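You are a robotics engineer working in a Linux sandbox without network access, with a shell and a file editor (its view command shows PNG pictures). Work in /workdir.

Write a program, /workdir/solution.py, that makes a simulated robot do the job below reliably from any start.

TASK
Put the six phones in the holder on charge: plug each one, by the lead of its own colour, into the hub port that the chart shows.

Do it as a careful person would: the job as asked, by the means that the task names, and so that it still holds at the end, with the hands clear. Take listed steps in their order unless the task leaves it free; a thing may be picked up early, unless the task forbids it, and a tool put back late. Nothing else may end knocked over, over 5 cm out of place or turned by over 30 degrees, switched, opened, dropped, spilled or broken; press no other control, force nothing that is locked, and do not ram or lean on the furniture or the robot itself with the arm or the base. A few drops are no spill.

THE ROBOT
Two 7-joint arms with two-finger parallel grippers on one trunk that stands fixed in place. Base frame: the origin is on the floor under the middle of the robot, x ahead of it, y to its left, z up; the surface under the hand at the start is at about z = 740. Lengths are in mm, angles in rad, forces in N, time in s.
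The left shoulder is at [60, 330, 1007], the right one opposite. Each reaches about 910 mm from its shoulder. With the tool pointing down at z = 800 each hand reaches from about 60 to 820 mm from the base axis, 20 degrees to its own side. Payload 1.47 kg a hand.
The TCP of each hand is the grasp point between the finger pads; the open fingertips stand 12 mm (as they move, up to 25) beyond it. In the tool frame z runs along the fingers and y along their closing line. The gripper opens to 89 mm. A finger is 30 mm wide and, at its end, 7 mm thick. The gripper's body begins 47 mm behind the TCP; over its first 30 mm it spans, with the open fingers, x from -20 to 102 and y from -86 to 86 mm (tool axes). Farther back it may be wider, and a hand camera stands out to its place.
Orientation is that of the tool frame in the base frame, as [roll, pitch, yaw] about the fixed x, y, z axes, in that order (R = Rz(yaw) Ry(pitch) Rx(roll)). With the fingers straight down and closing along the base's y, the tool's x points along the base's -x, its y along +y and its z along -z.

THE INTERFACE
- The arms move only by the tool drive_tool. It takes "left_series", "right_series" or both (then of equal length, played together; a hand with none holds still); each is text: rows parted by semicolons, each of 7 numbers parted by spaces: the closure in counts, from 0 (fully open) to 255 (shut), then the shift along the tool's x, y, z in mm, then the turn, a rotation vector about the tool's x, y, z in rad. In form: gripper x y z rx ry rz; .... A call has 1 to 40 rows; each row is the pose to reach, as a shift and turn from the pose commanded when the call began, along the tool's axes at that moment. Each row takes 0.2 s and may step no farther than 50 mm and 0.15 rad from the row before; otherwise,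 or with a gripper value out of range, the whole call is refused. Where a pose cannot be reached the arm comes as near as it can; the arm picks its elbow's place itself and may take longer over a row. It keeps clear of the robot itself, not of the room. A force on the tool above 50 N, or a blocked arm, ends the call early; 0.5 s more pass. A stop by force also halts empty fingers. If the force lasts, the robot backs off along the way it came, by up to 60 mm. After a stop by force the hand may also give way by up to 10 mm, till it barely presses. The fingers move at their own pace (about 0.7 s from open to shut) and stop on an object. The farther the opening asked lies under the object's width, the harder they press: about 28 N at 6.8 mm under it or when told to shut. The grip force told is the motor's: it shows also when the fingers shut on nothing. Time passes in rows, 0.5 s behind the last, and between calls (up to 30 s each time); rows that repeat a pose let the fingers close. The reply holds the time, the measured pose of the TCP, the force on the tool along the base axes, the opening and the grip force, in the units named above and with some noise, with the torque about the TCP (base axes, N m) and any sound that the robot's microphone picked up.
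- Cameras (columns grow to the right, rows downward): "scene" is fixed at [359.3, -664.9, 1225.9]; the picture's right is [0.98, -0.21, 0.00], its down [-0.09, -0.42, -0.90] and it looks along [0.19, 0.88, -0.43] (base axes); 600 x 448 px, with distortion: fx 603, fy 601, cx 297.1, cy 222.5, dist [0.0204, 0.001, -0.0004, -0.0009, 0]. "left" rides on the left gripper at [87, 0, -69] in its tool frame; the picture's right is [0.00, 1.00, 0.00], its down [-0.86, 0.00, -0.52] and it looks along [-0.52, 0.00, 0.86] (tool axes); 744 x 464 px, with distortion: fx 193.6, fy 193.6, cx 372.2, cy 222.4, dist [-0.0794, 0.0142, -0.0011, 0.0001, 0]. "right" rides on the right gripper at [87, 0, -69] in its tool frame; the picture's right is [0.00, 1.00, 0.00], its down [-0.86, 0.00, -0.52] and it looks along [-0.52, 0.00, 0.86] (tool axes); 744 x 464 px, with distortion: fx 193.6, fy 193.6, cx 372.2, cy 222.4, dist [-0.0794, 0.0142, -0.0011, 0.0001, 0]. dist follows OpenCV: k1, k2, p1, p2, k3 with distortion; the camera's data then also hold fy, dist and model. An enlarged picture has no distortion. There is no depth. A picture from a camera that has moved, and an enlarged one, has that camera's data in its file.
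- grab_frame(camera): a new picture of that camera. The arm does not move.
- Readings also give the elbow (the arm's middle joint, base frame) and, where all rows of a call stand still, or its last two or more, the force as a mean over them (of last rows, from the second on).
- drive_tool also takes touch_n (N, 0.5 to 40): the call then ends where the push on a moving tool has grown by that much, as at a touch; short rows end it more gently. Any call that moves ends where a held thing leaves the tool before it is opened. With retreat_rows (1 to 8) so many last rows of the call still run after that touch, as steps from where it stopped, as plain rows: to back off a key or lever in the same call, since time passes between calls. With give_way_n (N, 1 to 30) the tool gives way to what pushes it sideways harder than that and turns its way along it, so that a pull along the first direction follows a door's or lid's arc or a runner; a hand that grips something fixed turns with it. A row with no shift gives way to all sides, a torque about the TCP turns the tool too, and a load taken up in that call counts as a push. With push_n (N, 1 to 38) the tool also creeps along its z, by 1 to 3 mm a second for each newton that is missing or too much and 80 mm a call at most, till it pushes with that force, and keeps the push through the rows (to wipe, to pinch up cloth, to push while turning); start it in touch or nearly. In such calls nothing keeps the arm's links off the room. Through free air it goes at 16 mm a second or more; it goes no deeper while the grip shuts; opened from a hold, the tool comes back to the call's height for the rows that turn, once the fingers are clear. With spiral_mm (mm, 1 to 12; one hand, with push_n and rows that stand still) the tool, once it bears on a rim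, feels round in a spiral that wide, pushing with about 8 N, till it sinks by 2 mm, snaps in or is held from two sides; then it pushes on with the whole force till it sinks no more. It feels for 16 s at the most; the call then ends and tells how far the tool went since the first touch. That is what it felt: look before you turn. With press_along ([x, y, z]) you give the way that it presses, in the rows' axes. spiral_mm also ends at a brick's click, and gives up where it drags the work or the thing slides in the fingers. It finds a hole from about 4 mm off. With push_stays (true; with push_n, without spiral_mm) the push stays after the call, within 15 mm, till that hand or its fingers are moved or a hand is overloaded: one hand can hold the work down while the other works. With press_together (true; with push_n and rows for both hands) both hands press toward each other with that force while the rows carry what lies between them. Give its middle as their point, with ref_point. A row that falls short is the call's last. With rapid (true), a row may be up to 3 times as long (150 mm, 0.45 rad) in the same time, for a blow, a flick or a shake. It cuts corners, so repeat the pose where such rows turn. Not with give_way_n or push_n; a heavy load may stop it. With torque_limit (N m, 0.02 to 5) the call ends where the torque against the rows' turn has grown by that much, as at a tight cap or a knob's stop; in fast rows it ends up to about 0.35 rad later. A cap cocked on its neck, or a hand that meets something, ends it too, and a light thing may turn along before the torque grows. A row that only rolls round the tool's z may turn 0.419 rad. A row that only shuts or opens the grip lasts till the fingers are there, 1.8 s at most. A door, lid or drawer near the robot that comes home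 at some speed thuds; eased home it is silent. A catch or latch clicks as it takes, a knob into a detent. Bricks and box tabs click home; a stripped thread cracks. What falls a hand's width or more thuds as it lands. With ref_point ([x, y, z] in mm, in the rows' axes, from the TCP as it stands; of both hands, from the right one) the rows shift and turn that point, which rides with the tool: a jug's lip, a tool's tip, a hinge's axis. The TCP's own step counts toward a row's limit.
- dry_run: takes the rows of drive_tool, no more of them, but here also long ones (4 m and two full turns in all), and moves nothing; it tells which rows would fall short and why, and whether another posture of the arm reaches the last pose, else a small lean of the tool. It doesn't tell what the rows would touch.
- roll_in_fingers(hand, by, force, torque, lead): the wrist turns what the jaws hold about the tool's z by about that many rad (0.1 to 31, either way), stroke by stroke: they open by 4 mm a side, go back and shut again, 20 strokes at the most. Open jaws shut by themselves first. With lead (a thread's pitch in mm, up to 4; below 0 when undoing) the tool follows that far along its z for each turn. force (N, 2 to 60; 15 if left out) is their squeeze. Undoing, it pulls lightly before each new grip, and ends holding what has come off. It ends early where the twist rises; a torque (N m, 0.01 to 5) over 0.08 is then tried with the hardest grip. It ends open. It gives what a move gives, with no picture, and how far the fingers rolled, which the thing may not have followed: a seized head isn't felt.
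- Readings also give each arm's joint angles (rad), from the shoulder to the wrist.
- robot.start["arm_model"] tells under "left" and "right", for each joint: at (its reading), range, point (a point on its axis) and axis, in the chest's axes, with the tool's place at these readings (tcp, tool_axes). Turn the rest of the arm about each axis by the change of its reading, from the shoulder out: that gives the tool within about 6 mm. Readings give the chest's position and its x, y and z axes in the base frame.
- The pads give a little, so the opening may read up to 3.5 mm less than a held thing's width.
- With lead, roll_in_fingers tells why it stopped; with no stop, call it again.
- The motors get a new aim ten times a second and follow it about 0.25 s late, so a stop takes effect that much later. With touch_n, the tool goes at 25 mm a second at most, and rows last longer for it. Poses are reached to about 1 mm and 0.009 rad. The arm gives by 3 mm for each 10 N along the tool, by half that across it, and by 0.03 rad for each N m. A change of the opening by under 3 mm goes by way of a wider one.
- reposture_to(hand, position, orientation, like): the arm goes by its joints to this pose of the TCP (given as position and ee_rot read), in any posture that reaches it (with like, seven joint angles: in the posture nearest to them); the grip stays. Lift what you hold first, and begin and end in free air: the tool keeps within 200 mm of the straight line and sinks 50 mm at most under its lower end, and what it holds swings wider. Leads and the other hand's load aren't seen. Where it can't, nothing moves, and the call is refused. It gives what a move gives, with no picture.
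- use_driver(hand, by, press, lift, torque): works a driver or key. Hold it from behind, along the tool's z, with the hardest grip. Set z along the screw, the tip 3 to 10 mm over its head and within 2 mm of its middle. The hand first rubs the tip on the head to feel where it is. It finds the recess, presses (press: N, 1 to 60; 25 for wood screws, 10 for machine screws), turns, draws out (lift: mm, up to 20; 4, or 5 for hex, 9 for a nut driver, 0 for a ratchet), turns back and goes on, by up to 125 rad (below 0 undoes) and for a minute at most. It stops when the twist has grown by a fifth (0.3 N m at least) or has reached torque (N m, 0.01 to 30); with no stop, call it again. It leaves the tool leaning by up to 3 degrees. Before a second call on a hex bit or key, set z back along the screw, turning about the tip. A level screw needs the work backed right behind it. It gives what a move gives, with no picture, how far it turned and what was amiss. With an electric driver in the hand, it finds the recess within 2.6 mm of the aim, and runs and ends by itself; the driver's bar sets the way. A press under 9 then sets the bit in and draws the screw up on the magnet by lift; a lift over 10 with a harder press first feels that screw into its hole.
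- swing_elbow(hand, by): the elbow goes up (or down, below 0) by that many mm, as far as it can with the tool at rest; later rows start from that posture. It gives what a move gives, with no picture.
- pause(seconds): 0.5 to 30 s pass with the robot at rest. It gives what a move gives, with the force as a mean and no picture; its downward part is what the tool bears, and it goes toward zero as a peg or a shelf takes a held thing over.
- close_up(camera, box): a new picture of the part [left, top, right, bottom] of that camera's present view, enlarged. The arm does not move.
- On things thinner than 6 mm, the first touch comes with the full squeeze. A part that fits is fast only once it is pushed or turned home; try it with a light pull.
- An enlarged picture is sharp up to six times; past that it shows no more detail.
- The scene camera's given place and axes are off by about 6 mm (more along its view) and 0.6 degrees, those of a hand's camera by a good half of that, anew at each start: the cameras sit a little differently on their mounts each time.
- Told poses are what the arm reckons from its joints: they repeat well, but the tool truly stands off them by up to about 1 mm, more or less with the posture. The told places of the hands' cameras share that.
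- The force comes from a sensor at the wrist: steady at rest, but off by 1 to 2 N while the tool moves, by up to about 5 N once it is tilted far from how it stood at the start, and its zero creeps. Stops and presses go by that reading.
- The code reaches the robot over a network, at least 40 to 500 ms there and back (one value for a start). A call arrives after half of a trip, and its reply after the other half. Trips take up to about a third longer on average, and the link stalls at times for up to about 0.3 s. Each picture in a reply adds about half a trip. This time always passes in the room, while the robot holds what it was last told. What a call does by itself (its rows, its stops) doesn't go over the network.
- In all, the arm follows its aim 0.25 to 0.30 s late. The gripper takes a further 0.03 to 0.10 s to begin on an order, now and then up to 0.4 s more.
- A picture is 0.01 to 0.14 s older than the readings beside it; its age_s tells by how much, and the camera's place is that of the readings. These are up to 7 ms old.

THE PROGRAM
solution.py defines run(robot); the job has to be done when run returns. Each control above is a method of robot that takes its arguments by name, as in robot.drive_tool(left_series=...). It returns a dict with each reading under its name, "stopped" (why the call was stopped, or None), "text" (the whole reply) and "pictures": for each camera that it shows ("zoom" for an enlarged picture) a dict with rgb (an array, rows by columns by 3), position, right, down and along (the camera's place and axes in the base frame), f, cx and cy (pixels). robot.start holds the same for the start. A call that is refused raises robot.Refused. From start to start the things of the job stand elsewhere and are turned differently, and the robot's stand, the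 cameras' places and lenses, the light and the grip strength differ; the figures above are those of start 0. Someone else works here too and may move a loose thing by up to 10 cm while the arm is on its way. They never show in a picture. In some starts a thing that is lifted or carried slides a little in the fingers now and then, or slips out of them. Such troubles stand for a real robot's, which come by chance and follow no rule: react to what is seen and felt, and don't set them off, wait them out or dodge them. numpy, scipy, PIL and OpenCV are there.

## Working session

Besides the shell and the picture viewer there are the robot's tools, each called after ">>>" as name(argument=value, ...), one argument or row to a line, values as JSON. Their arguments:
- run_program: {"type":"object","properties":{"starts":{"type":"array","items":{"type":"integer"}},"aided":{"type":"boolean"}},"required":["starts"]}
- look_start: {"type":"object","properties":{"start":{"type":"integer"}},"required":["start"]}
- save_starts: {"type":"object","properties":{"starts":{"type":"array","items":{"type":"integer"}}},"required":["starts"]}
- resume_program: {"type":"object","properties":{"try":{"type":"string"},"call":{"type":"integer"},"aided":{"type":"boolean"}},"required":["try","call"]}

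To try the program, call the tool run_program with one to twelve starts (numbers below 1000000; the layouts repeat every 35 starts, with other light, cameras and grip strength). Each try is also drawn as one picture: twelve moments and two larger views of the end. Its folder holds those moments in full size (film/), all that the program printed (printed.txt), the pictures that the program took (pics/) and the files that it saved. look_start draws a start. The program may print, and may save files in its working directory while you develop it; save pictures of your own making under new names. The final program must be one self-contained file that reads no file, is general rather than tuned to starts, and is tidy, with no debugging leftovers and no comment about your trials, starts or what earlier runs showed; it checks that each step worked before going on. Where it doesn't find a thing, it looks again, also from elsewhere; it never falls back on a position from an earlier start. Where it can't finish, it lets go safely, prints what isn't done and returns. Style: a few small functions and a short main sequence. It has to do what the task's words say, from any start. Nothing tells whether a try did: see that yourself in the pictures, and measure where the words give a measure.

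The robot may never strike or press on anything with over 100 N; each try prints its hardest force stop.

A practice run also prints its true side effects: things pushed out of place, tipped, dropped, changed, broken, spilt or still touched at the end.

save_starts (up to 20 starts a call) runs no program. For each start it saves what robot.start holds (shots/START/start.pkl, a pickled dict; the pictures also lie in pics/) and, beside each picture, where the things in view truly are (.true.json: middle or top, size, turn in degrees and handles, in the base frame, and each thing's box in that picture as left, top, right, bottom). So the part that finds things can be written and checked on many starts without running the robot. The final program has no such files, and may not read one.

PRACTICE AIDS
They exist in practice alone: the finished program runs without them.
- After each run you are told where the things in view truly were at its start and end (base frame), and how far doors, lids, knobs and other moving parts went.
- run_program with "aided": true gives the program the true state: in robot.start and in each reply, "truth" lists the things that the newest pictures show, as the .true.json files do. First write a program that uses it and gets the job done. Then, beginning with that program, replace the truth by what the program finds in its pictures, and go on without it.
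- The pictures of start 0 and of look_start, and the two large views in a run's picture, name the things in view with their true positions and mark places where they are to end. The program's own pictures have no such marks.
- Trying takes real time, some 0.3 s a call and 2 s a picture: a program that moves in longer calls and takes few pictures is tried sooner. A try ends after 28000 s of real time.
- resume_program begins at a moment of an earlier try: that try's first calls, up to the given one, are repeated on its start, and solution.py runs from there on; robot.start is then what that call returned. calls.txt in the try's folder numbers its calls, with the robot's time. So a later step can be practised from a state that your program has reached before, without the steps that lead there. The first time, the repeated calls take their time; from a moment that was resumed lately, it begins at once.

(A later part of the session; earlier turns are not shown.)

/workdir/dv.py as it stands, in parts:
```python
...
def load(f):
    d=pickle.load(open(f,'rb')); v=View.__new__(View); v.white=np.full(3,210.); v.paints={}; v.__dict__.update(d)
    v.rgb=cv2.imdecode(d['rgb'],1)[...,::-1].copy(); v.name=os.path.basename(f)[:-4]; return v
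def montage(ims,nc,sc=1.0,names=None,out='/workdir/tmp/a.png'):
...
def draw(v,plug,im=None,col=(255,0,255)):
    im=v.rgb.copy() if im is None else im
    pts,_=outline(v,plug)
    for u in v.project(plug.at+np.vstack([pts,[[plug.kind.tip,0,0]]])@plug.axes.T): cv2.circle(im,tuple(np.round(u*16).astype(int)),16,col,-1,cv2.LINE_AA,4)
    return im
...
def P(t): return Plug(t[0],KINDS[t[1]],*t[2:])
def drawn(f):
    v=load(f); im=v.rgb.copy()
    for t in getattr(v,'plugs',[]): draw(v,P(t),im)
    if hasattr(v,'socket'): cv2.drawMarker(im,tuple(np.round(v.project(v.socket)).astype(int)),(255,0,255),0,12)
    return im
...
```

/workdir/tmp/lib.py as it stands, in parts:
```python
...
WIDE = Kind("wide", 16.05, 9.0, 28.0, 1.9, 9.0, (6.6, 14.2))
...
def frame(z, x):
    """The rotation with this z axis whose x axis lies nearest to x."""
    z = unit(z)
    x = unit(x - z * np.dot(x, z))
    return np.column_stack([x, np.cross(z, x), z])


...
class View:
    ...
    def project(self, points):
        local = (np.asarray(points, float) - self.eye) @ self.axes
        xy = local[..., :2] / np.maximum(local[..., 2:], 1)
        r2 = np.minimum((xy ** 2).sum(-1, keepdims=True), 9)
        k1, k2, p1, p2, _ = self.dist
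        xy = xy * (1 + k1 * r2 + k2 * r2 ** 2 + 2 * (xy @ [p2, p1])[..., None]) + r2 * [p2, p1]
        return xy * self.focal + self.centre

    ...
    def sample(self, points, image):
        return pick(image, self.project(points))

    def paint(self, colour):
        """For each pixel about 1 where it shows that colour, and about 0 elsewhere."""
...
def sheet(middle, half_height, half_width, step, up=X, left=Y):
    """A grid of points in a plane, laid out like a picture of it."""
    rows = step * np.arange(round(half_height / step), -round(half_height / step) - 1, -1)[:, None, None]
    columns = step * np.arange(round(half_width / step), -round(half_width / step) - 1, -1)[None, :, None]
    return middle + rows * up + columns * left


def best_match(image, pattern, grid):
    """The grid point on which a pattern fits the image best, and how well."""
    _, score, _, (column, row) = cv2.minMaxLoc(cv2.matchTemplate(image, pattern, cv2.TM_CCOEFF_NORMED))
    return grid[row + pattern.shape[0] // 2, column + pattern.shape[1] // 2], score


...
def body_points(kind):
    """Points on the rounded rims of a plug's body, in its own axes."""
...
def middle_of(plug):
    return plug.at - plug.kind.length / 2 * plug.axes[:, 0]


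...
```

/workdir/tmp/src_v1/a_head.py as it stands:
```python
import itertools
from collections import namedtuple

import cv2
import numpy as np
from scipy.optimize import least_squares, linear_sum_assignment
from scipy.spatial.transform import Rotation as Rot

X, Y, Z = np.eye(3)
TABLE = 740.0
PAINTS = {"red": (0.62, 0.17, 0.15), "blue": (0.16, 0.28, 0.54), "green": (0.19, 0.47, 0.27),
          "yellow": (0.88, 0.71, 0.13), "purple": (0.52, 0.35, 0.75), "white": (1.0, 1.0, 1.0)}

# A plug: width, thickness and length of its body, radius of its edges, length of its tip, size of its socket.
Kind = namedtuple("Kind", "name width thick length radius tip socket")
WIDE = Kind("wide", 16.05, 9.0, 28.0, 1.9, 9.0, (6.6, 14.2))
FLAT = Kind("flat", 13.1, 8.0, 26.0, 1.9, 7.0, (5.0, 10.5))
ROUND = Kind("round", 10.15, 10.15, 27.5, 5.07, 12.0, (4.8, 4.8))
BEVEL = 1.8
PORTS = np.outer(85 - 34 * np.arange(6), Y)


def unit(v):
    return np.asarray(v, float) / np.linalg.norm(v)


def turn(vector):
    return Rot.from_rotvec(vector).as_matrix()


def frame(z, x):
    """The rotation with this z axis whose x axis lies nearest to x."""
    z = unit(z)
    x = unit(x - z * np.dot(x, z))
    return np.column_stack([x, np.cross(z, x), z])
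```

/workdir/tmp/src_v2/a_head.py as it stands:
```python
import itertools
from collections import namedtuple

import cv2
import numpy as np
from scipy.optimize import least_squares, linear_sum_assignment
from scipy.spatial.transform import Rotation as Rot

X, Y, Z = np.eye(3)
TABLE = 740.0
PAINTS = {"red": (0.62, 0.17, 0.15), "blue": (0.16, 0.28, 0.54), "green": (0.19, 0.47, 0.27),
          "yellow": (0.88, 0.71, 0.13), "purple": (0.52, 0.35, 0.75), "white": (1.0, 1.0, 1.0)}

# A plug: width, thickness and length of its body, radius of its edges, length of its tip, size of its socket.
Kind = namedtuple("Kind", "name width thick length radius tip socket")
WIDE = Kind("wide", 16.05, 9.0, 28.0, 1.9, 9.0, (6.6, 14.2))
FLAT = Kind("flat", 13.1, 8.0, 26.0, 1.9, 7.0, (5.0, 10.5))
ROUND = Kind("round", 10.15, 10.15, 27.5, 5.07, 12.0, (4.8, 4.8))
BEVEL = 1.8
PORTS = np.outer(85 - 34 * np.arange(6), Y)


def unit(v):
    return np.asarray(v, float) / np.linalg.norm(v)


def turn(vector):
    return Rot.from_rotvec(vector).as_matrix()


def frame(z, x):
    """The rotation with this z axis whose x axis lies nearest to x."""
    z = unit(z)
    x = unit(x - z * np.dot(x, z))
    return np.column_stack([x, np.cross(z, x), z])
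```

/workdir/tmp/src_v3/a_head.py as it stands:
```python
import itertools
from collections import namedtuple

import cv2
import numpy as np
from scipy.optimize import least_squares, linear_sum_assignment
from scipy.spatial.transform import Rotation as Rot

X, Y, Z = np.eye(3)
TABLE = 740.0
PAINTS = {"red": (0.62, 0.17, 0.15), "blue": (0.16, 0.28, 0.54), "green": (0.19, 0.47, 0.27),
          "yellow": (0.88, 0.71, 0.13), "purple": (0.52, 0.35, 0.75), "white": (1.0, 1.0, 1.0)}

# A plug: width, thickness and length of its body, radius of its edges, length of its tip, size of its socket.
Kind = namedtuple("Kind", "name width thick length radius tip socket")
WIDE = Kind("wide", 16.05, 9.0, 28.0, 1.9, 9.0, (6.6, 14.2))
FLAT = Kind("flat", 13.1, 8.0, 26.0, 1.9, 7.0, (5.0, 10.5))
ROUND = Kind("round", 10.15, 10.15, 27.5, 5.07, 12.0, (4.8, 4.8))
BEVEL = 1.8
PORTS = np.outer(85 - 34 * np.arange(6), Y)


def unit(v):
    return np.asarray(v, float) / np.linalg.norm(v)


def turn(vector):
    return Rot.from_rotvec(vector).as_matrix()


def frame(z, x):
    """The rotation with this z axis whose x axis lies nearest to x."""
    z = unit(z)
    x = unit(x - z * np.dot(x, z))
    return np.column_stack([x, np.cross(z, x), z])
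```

View /workdir/tmp/a.png

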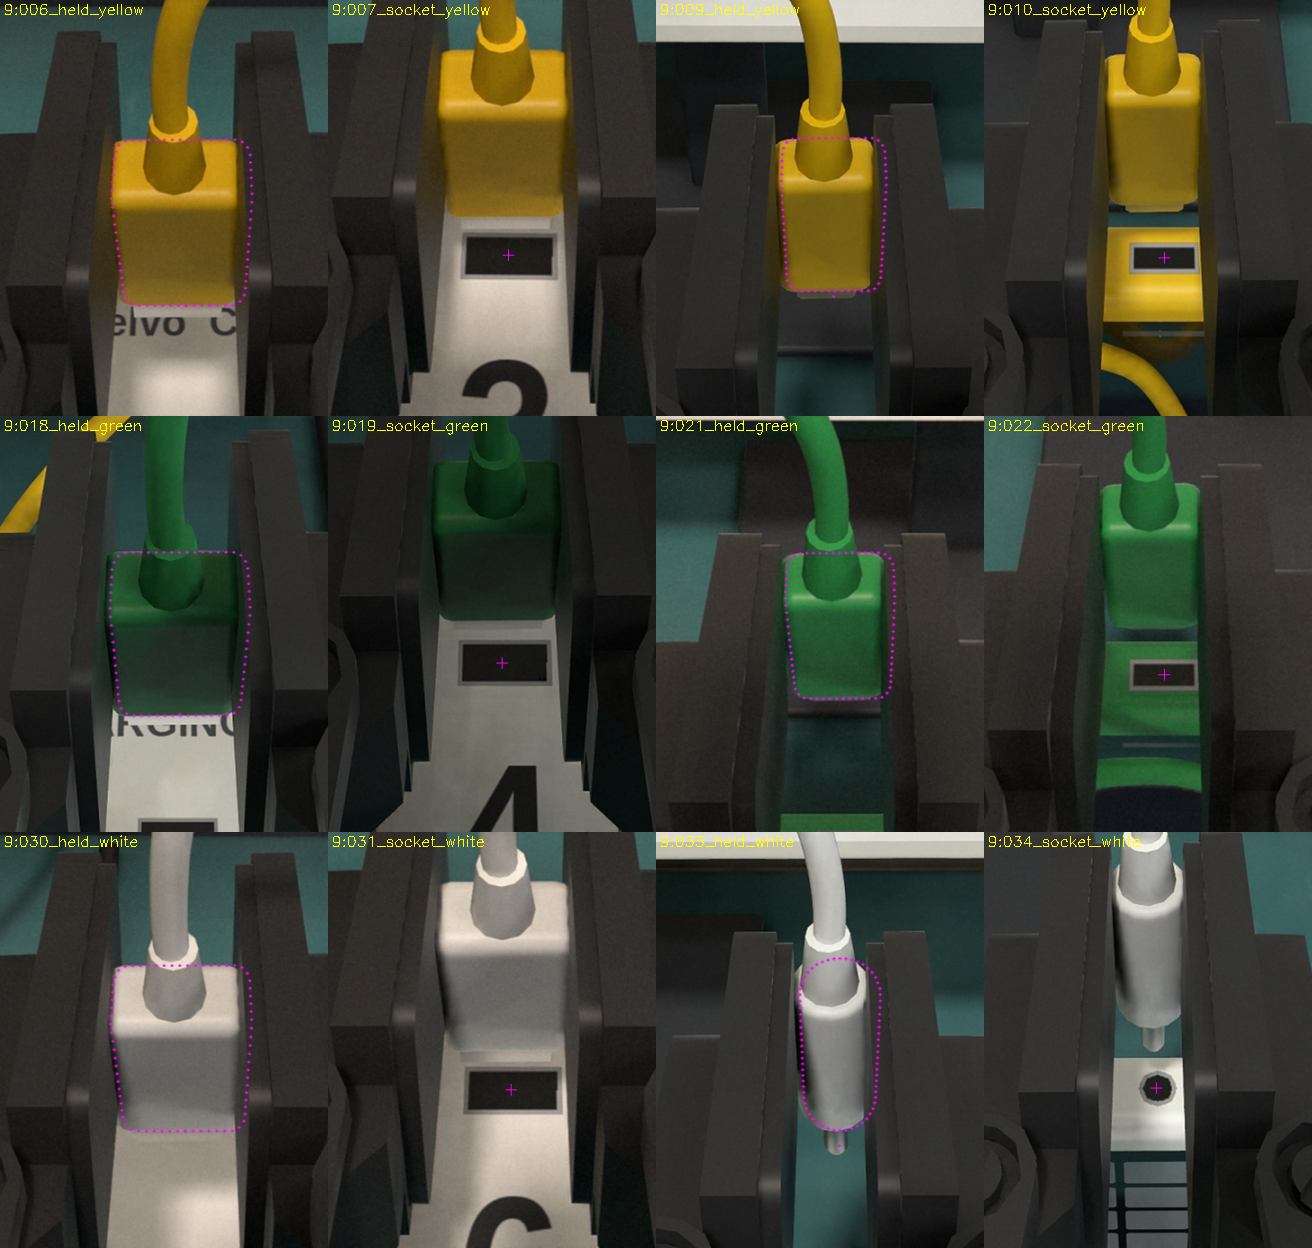

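```bash
cd /workdir; export PYTHONPATH=$PYTHONPATH:/workdir:/workdir/tmp; ls runs/018_start0/*socket_white* runs/018_start26/*socket_red* runs/018_start0/*scene* | tr '\n' ' '; python3 - <<'E'
from dv import *
fs=sorted(glob.glob('runs/018_start0/*socket_white*'))[1:3]+sorted(glob.glob('runs/018_start26/*socket_red*'))[1:3]
sc=[f for f in sorted(glob.glob('runs/018_start0/*scene*')) if f>fs[1]][:1]+[f for f in sorted(glob.glob('runs/018_start26/*scene*')) if f>fs[3]][:1]
montage([drawn(f)[:,140:604] for f in fs[:2]]+[cv2.resize(load(sc[0]).rgb[100:332,250:482],None,fx=2,fy=2)]+[drawn(f)[:,140:604] for f in fs[2:]]+[cv2.resize(load(sc[1]).rgb[80:312,220:452],None,fx=2,fy=2)],3,0.9)
E
```

```text
runs/018_start0/012_scene.pkl runs/018_start0/024_scene.pkl runs/018_start0/031_socket_white.pkl runs/018_start0/033_scene.pkl runs/018_start0/037_socket_white.pkl runs/018_start0/039_socket_white.pkl runs/018_start0/040_scene.pkl runs/018_start0/042_socket_white.pkl runs/018_start0/044_socket_white.pkl runs/018_start0/045_scene.pkl runs/018_start0/047_socket_white.pkl runs/018_start0/049_socket_white.pkl runs/018_start0/050_scene.pkl runs/018_start0/052_socket_white.pkl runs/018_start0/054_socket_white.pkl runs/018_start0/055_scene.pkl runs/018_start0/058_scene.pkl runs/018_start0/061_scene.pkl runs/018_start0/068_scene.pkl runs/018_start0/072_scene.pkl runs/018_start0/076_scene.pkl runs/018_start0/087_scene.pkl runs/018_start0/093_scene.pkl runs/018_start0/097_scene.pkl runs/018_start0/099_scene.pkl runs/018_start0/101_scene.pkl runs/018_start0/105_scene.pkl runs/018_start0/108_scene.pkl runs/018_start0/112_scene.pkl runs/018_start0/116_scene.pkl runs/018_start0/120_scene.pkl runs/018_start26/080_socket_red.pkl runs/018_start26/083_socket_red.pkl runs/018_start26/085_socket_red.pkl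 runs/018_start26/088_socket_red.pkl runs/018_start26/090_socket_red.pkl runs/018_start26/093_socket_red.pkl runs/018_start26/095_socket_red.pkl runs/018_start26/098_socket_red.pkl runs/018_start26/100_socket_red.pkl 
```

View /workdir/tmp/a.png

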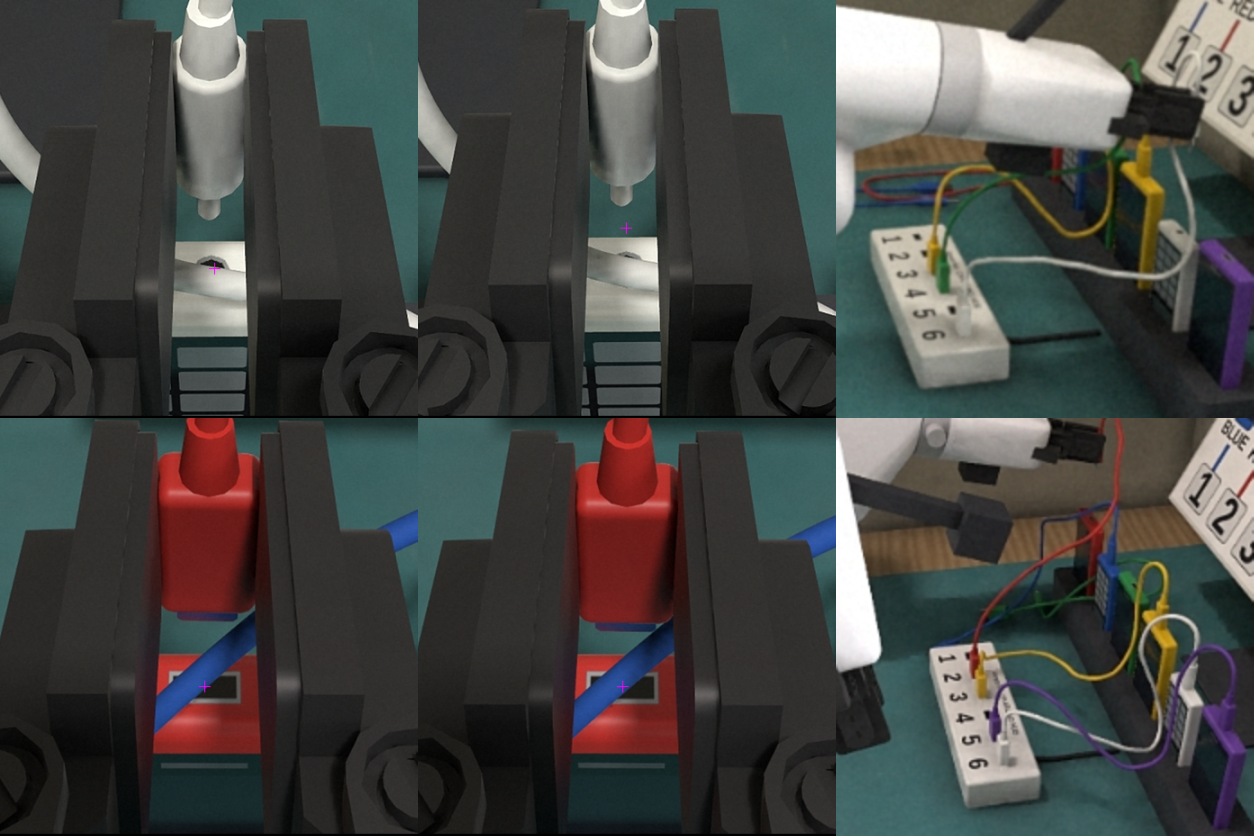

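```bash
cd /workdir; export PYTHONPATH=$PYTHONPATH:/workdir:/workdir/tmp
python3 - <<'E'
import json,glob
t=json.load(open(glob.glob('shots/0/pics/*scene.true.json')[0])); t=t if isinstance(t,list) else t['things']; print([x['name'] for x in t]); print(t[0])
E
cat > tmp/ih.py <<'E'
from dv import *
def silhouette_shift(view, plug):
    middle = middle_of(plug); up, side, _ = frame(view.ray(middle), Z).T
    hull = cv2.convexHull(view.project(plug.at + body_points(plug.kind) @ plug.axes.T).round().astype(np.int32))
    shape = cv2.fillConvexPoly(np.zeros(view.rgb.shape[:2], np.float32), hull, 1)
    half = np.array([17, plug.kind.width / 2 + 2])
    grid = sheet(middle, *(half + [9, 2.4]), 0.2, up, side)
    at, score = best_match(view.sample(grid, view.paint(plug.colour)), view.sample(sheet(middle, *half, 0.2, up, side), shape), grid)
    return at - middle, score
ims=[];names=[]
for f in sorted(glob.glob('runs/018_*/*_held_*.pkl')):
    v=load(f); g=P(v.guess); d,s=silhouette_shift(v,g); p=g._replace(at=g.at+d)
    t=[t for t in v.truths if t['name']==f"{p.colour} {'wide' if p.kind is WIDE else 'small'} plug"]
    up,side,ray=frame(v.ray(middle_of(g)),Z).T
    e=''
    if t:
        c=g.at+g.axes[:,0]*(g.kind.tip-t[0]['size'][2]/2); te=np.array(t[0]['centre'])-c
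        e=f"true up {te@up:5.1f} side {te@side:5.1f} ray {te@ray:5.1f} tilt {t[0]['tilt']} err {(d-te)@up:5.1f}"
    print(f.split('/')[1][9:],v.name,g.kind.name,f'{s:.2f} up {d@up:5.1f} side {d@side:5.1f}',e)
    if s<0.62 or 'all' in sys.argv: ims.append(draw(v,p)[:,230:514]); names.append(f.split('/')[1][9:]+':'+v.name[:3]+f' {s:.2f}')
if ims: montage(ims[:24],8,0.6,names)
E
python3 tmp/ih.py
```

```text
['red charging lead', 'red wide plug', 'red small plug', 'blue charging lead', 'blue wide plug', 'blue small plug', 'green charging lead', 'green wide plug', 'green small plug', 'yellow charging lead', 'yellow wide plug', 'yellow small plug', 'white charging lead', 'white wide plug', 'white small plug', 'purple charging lead']
{'name': 'red charging lead', 'centre': [612.0, 402.0, 743.0], 'corners': [[532.0, 418.0, 745.0], [536.0, 376.0, 744.0], [712.0, 390.0, 744.0], [707.0, 426.0, 744.0]], 'top_z': 746.0, 'box': [264, 192, 348, 212]}
0 006_held_yellow wide 0.81 up  -0.4 side   1.4 true up  -1.6 side  -0.3 ray  -0.6 tilt 0 err   1.2
0 009_held_yellow flat 0.82 up   2.4 side   0.2 true up   1.4 side  -0.1 ray  -1.3 tilt 1 err   1.0
0 018_held_green wide 0.82 up   0.2 side   0.6 true up  -1.1 side   0.5 ray  -2.1 tilt 1 err   1.3
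0 021_held_green flat 0.82 up   1.2 side   1.6 true up   1.3 side  -0.8 ray  -0.6 tilt 1 err  -0.1
0 030_held_white wide 0.48 up  -0.8 side   1.0 true up  -2.1 side  -0.4 ray   0.3 tilt 2 err   1.3
0 036_held_white round 0.68 up   1.8 side   0.6 true up   0.4 side   0.5 ray  -1.8 tilt 2 err   1.4
0 038_held_white round 0.66 up   2.2 side   0.0 true up  -0.1 side  -0.2 ray  -1.9 tilt 2 err   2.3
0 041_held_white round 0.66 up   2.0 side   0.6 true up  -0.3 side  -0.2 ray  -1.8 tilt 2 err   2.3
0 043_held_white round 0.68 up   1.4 side   0.4 true up  -0.2 side   0.3 ray  -2.1 tilt 2 err   1.6
0 046_held_white round 0.68 up   1.8 side   0.4 true up   0.1 side   0.6 ray  -1.4 tilt 2 err   1.7
0 048_held_white round 0.67 up   2.2 side   0.2 true up   0.4 side  -0.2 ray  -1.6 tilt 2 err   1.8
0 051_held_white round 0.66 up   1.8 side   0.4 true up   0.2 side   0.4 ray  -1.8 tilt 2 err   1.6
0 053_held_white round 0.66 up   1.2 side   0.2 true up  -0.5 side  -0.2 ray  -1.4 tilt 2 err   1.7
0 069_held_blue wide 0.85 up   0.2 side   0.0 true up  -1.4 side  -0.0 ray  -0.9 tilt 1 err   1.6
0 073_held_blue round 0.81 up   1.8 side   1.2 true up   0.8 side  -0.6 ray   0.1 tilt 1 err   1.0
0 082_held_purple wide 0.70 up  -1.8 side   1.4 
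0 085_held_purple wide 0.67 up  -1.2 side   1.2 
0 088_held_purple wide 0.69 up  -0.0 side   0.8 
0 090_held_purple wide 0.67 up   0.4 side   1.0 
0 094_held_purple flat 0.81 up   3.0 side   0.4 
0 113_held_red wide 0.81 up  -0.2 side   0.6 true up  -1.7 side   0.6 ray  -1.9 tilt 1 err   1.5
0 117_held_red flat 0.79 up   1.8 side   1.8 true up   1.5 side  -0.6 ray  -1.5 tilt 1 err   0.3
1 006_held_yellow wide 0.83 up   0.0 side   0.6 true up  -2.0 side  -1.1 ray  -0.8 tilt 0 err   2.0
1 008_held_yellow wide 0.82 up   0.4 side   0.2 true up  -2.0 side  -0.9 ray  -1.6 tilt 1 err   2.4
1 011_held_yellow flat 0.81 up   1.2 side  -0.4 true up   1.2 side  -0.2 ray  -1.2 tilt 2 err   0.0
1 021_held_green wide 0.81 up  -0.2 side  -0.0 true up  -0.7 side  -0.2 ray  -2.3 tilt 1 err   0.5
1 024_held_green flat 0.81 up   1.2 side  -0.2 true up  -0.6 side  -2.0 ray  -1.5 tilt 2 err   1.8
1 053_held_blue wide 0.80 up  -0.4 side  -0.2 true up  -0.8 side  -0.2 ray  -1.7 tilt 1 err   0.4
1 056_held_blue round 0.79 up   2.0 side  -0.0 true up  -0.4 side  -2.3 ray   1.1 tilt 2 err   2.4
1 065_held_purple wide 0.84 up   0.4 side  -0.0 
1 068_held_purple flat 0.80 up   1.6 side  -0.2 
1 087_held_red wide 0.80 up  -0.4 side   0.6 true up  -0.7 side   0.2 ray   0.5 tilt 1 err   0.3
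1 090_held_red flat 0.80 up   1.0 side   0.8 true up   0.0 side  -1.6 ray  -2.0 tilt 1 err   1.0
14 006_held_yellow wide 0.83 up   0.0 side   0.4 true up  -0.3 side   0.0 ray  -0.7 tilt 1 err   0.3
14 009_held_yellow flat 0.82 up   2.0 side  -0.8 true up   0.5 side   0.3 ray  -0.2 tilt 0 err   1.5
14 012_held_yellow flat 0.81 up   2.6 side  -0.8 true up   1.5 side  -0.3 ray  -0.4 tilt 1 err   1.1
14 036_held_green wide 0.81 up  -0.4 side  -1.0 true up  -1.8 side  -0.2 ray  -1.4 tilt 0 err   1.4
14 040_held_green flat 0.82 up   0.6 side   0.6 true up   0.1 side   0.3 ray  -1.8 tilt 1 err   0.5
14 049_held_white wide 0.39 up   1.0 side   0.2 true up   0.4 side   0.7 ray   1.3 tilt 2 err   0.6
14 052_held_white round 0.66 up   2.0 side  -0.8 true up  -0.4 side  -0.5 ray   0.6 tilt 1 err   2.4
14 055_held_white round 0.68 up   4.6 side  -0.6 true up   2.4 side   0.3 ray  -1.7 tilt 3 err   2.2
14 061_held_white round 0.58 up  -0.6 side  -1.4 true up  -2.9 side   0.3 ray  -4.3 tilt 12 err   2.3
14 070_held_blue wide 0.82 up  -0.6 side  -0.4 true up  -2.2 side   0.3 ray  -1.8 tilt 0 err   1.6
14 073_held_blue round 0.82 up   1.6 side   0.2 true up   0.5 side   0.3 ray  -0.6 tilt 1 err   1.1
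14 082_held_purple wide 0.79 up  -0.4 side   0.2 
14 085_held_purple flat 0.76 up   1.2 side   0.0 
14 094_held_red wide 0.75 up   0.6 side  -0.4 true up  -1.2 side   0.7 ray  -0.6 tilt 1 err   1.8
14 097_held_red flat 0.82 up   0.2 side   0.4 true up  -0.9 side   0.2 ray  -1.8 tilt 1 err   1.1
26 006_held_yellow wide 0.85 up  -0.4 side   0.8 true up   0.1 side   0.1 ray   1.8 tilt 1 err  -0.5
26 009_held_yellow flat 0.82 up   1.6 side   1.0 true up   2.1 side   1.1 ray   0.1 tilt 1 err  -0.5
26 041_held_white wide 0.49 up   0.0 side   0.6 true up  -0.4 side   0.1 ray   0.5 tilt 0 err   0.4
26 044_held_white round 0.67 up   1.6 side   1.4 true up   1.2 side   0.8 ray   0.5 tilt 1 err   0.4
26 055_held_blue wide 0.84 up   0.0 side   1.2 true up  -0.3 side  -0.1 ray   0.8 tilt 1 err   0.3
26 058_held_blue round 0.83 up   0.8 side   0.6 true up   0.5 side   0.1 ray   2.0 tilt 1 err   0.3
26 067_held_purple wide 0.80 up   0.2 side   0.4 
26 070_held_purple flat 0.81 up   1.4 side   1.2 
26 079_held_red wide 0.83 up  -0.2 side   1.2 true up   0.1 side  -0.1 ray  -0.0 tilt 0 err  -0.3
26 082_held_red flat 0.82 up   0.6 side   1.6 true up   0.3 side   0.9 ray   1.1 tilt 1 err   0.3
26 084_held_red flat 0.82 up   1.2 side   0.6 true up   1.7 side  -0.4 ray   1.1 tilt 1 err  -0.5
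26 087_held_red flat 0.82 up  -0.2 side   0.8 true up   0.1 side  -0.1 ray   1.2 tilt 1 err  -0.3
26 089_held_red flat 0.82 up  -0.0 side   0.4 true up  -0.4 side  -0.2 ray   1.4 tilt 1 err   0.4
26 092_held_red flat 0.82 up  -0.2 side   0.8 true up  -0.4 side  -0.1 ray   1.2 tilt 1 err   0.2
26 094_held_red flat 0.82 up   0.6 side   0.6 true up   0.5 side  -0.4 ray   1.2 tilt 1 err   0.1
26 097_held_red flat 0.82 up  -0.4 side   0.6 true up  -0.4 side  -0.1 ray   1.4 tilt 1 err  -0.0
26 099_held_red flat 0.82 up   0.2 side   0.8 true up   0.8 side   0.5 ray   1.4 tilt 1 err  -0.6
3 009_held_yellow wide 0.57 up   0.4 side   0.2 true up   0.3 side   0.6 ray   0.8 tilt 1 err   0.1
3 012_held_yellow flat 0.80 up  -1.2 side   1.0 true up  -1.0 side  -0.4 ray   0.8 tilt 3 err  -0.2
3 021_held_green wide 0.82 up  -1.0 side   1.2 true up  -1.0 side  -0.2 ray   0.3 tilt 0 err  -0.0
3 024_held_green flat 0.82 up   0.2 side  -0.0 true up   0.6 side   0.2 ray   2.4 tilt 4 err  -0.4
3 043_held_white wide 0.38 up  -0.0 side  -0.2 true up  -0.1 side   0.1 ray   1.4 tilt 1 err   0.1
3 047_held_white round 0.69 up  -0.8 side   1.2 true up  -0.9 side   0.1 ray   1.5 tilt 2 err   0.1
3 056_held_blue wide 0.83 up   0.0 side   1.4 true up   0.8 side   0.6 ray   1.8 tilt 1 err  -0.8
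3 059_held_blue round 0.83 up  -5.4 side  -0.2 true up  -5.6 side   0.3 ray   1.1 tilt 1 err   0.2
3 062_held_blue round 0.78 up  -4.6 side   0.0 true up  -3.5 side   0.6 ray  -2.7 tilt 6 err  -1.1
3 066_held_blue round 0.75 up  -4.2 side  -0.4 true up  -2.9 side  -0.4 ray  -6.0 tilt 9 err  -1.3
3 069_held_blue round 0.70 up  -3.8 side   0.2 true up  -1.9 side   0.2 ray -10.0 tilt 12 err  -1.9
3 073_held_blue round 0.70 up  -3.2 side  -0.0 true up  -1.2 side   0.7 ray -13.3 tilt 8 err  -2.0
3 076_held_blue round 0.66 up  -2.8 side   0.2 true up  -0.3 side   0.3 ray -12.5 tilt 10 err  -2.5
3 080_held_blue round 0.63 up  -1.2 side  -0.0 true up   1.2 side   0.3 ray -14.8 tilt 8 err  -2.4
3 083_held_blue round 0.64 up   1.0 side   0.2 true up   2.6 side   0.6 ray -16.1 tilt 5 err  -1.6
3 111_held_purple wide 0.82 up   0.0 side  -0.2 
9 006_held_yellow wide 0.85 up  -0.4 side  -1.0 true up  -0.4 side  -0.1 ray   1.1 tilt 0 err  -0.0
9 009_held_yellow flat 0.82 up  -0.6 side  -1.2 true up  -0.1 side  -0.4 ray   0.2 tilt 1 err  -0.5
9 018_held_green wide 0.64 up  -1.0 side  -0.8 true up  -0.5 side  -0.1 ray  -2.8 tilt 1 err  -0.5
9 021_held_green flat 0.82 up   1.2 side  -1.0 true up   1.1 side  -0.2 ray   1.4 tilt 1 err   0.1
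9 030_held_white wide 0.45 up  -0.0 side  -1.0 true up  -0.1 side  -0.2 ray   0.0 tilt 0 err   0.1
9 033_held_white round 0.67 up  -0.4 side  -1.2 true up  -1.0 side  -0.2 ray   0.6 tilt 1 err   0.6
9 042_held_blue wide 0.84 up  -0.4 side  -0.6 true up   0.1 side  -0.1 ray   1.4 tilt 0 err  -0.5
9 045_held_blue round 0.82 up   1.0 side  -1.0 true up   0.4 side  -0.4 ray   2.2 tilt 1 err   0.6
9 054_held_purple wide 0.85 up  -0.6 side  -1.2 
9 057_held_purple flat 0.81 up  -0.0 side  -0.6 
9 066_held_red wide 0.80 up  -0.8 side  -0.4 true up  -0.7 side   0.1 ray  -1.1 tilt 0 err  -0.1
9 069_held_red flat 0.83 up   0.4 side  -0.8 true up   0.2 side  -0.5 ray   0.6 tilt 1 err   0.2
```

```bash
cd /workdir; export PYTHONPATH=$PYTHONPATH:/workdir:/workdir/tmp; sed -i 's/middle = middle_of(plug); up/middle = plug.at; up/; s/np.array(\[17,/np.array([9,/' tmp/ih.py; python3 tmp/ih.py | grep -E "white|^3 0[5-8]|green wide" | cut -c1-110
```

```text
0 018_held_green wide 0.93 up   0.0 side   1.0 true up  -1.1 side   0.5 ray  -2.1 tilt 1 err   1.1
0 030_held_white wide 0.53 up   7.8 side   1.6 true up  -2.1 side  -0.4 ray   0.3 tilt 2 err   9.9
0 036_held_white round 0.75 up   1.6 side   0.4 true up   0.4 side   0.5 ray  -1.8 tilt 2 err   1.2
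0 038_held_white round 0.73 up   2.2 side  -0.0 true up  -0.1 side  -0.2 ray  -1.9 tilt 2 err   2.3
0 041_held_white round 0.72 up   2.0 side   0.4 true up  -0.3 side  -0.2 ray  -1.8 tilt 2 err   2.3
0 043_held_white round 0.73 up   1.2 side   0.4 true up  -0.2 side   0.3 ray  -2.1 tilt 2 err   1.4
0 046_held_white round 0.73 up   1.8 side   0.4 true up   0.1 side   0.6 ray  -1.4 tilt 2 err   1.7
0 048_held_white round 0.73 up   2.0 side   0.2 true up   0.4 side  -0.2 ray  -1.6 tilt 2 err   1.6
0 051_held_white round 0.72 up   1.8 side   0.4 true up   0.2 side   0.4 ray  -1.8 tilt 2 err   1.6
0 053_held_white round 0.72 up   1.2 side   0.2 true up  -0.5 side  -0.2 ray  -1.4 tilt 2 err   1.7
1 021_held_green wide 0.93 up  -0.2 side  -0.4 true up  -0.7 side  -0.2 ray  -2.3 tilt 1 err   0.5
14 036_held_green wide 0.93 up  -0.4 side  -1.2 true up  -1.8 side  -0.2 ray  -1.4 tilt 0 err   1.4
14 049_held_white wide 0.60 up   9.0 side   1.0 true up   0.4 side   0.7 ray   1.3 tilt 2 err   8.6
14 052_held_white round 0.73 up   1.8 side  -1.0 true up  -0.4 side  -0.5 ray   0.6 tilt 1 err   2.2
14 055_held_white round 0.75 up   4.0 side   1.0 true up   2.4 side   0.3 ray  -1.7 tilt 3 err   1.6
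14 061_held_white round 0.56 up   7.2 side  -2.4 true up  -2.9 side   0.3 ray  -4.3 tilt 12 err  10.1
26 041_held_white wide 0.53 up   8.4 side   1.2 true up  -0.4 side   0.1 ray   0.5 tilt 0 err   8.8
26 044_held_white round 0.75 up   1.4 side   1.6 true up   1.2 side   0.8 ray   0.5 tilt 1 err   0.2
3 021_held_green wide 0.92 up  -1.0 side   1.2 true up  -1.0 side  -0.2 ray   0.3 tilt 0 err  -0.0
3 043_held_white wide 0.70 up   9.0 side  -0.0 true up  -0.1 side   0.1 ray   1.4 tilt 1 err   9.1
3 047_held_white round 0.74 up  -1.2 side   1.2 true up  -0.9 side   0.1 ray   1.5 tilt 2 err  -0.3
3 056_held_blue wide 0.92 up  -0.0 side   1.2 true up   0.8 side   0.6 ray   1.8 tilt 1 err  -0.8
3 059_held_blue round 0.92 up  -6.0 side  -0.2 true up  -5.6 side   0.3 ray   1.1 tilt 1 err  -0.4
3 062_held_blue round 0.89 up  -5.0 side   0.0 true up  -3.5 side   0.6 ray  -2.7 tilt 6 err  -1.5
3 066_held_blue round 0.91 up  -4.6 side  -0.4 true up  -2.9 side  -0.4 ray  -6.0 tilt 9 err  -1.7
3 069_held_blue round 0.86 up  -4.2 side   0.2 true up  -1.9 side   0.2 ray -10.0 tilt 12 err  -2.3
3 073_held_blue round 0.89 up  -3.6 side  -0.0 true up  -1.2 side   0.7 ray -13.3 tilt 8 err  -2.4
3 076_held_blue round 0.86 up  -3.2 side   0.2 true up  -0.3 side   0.3 ray -12.5 tilt 10 err  -2.9
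3 080_held_blue round 0.85 up  -1.6 side   0.0 true up   1.2 side   0.3 ray -14.8 tilt 8 err  -2.8
3 083_held_blue round 0.87 up   0.8 side   0.2 true up   2.6 side   0.6 ray -16.1 tilt 5 err  -1.8
9 018_held_green wide 0.69 up   7.6 side  -1.8 true up  -0.5 side  -0.1 ray  -2.8 tilt 1 err   8.1
9 030_held_white wide 0.67 up   9.0 side  -0.8 true up  -0.1 side  -0.2 ray   0.0 tilt 0 err   9.0
9 033_held_white round 0.75 up  -0.6 side  -0.8 true up  -1.0 side  -0.2 ray   0.6 tilt 1 err   0.4
```

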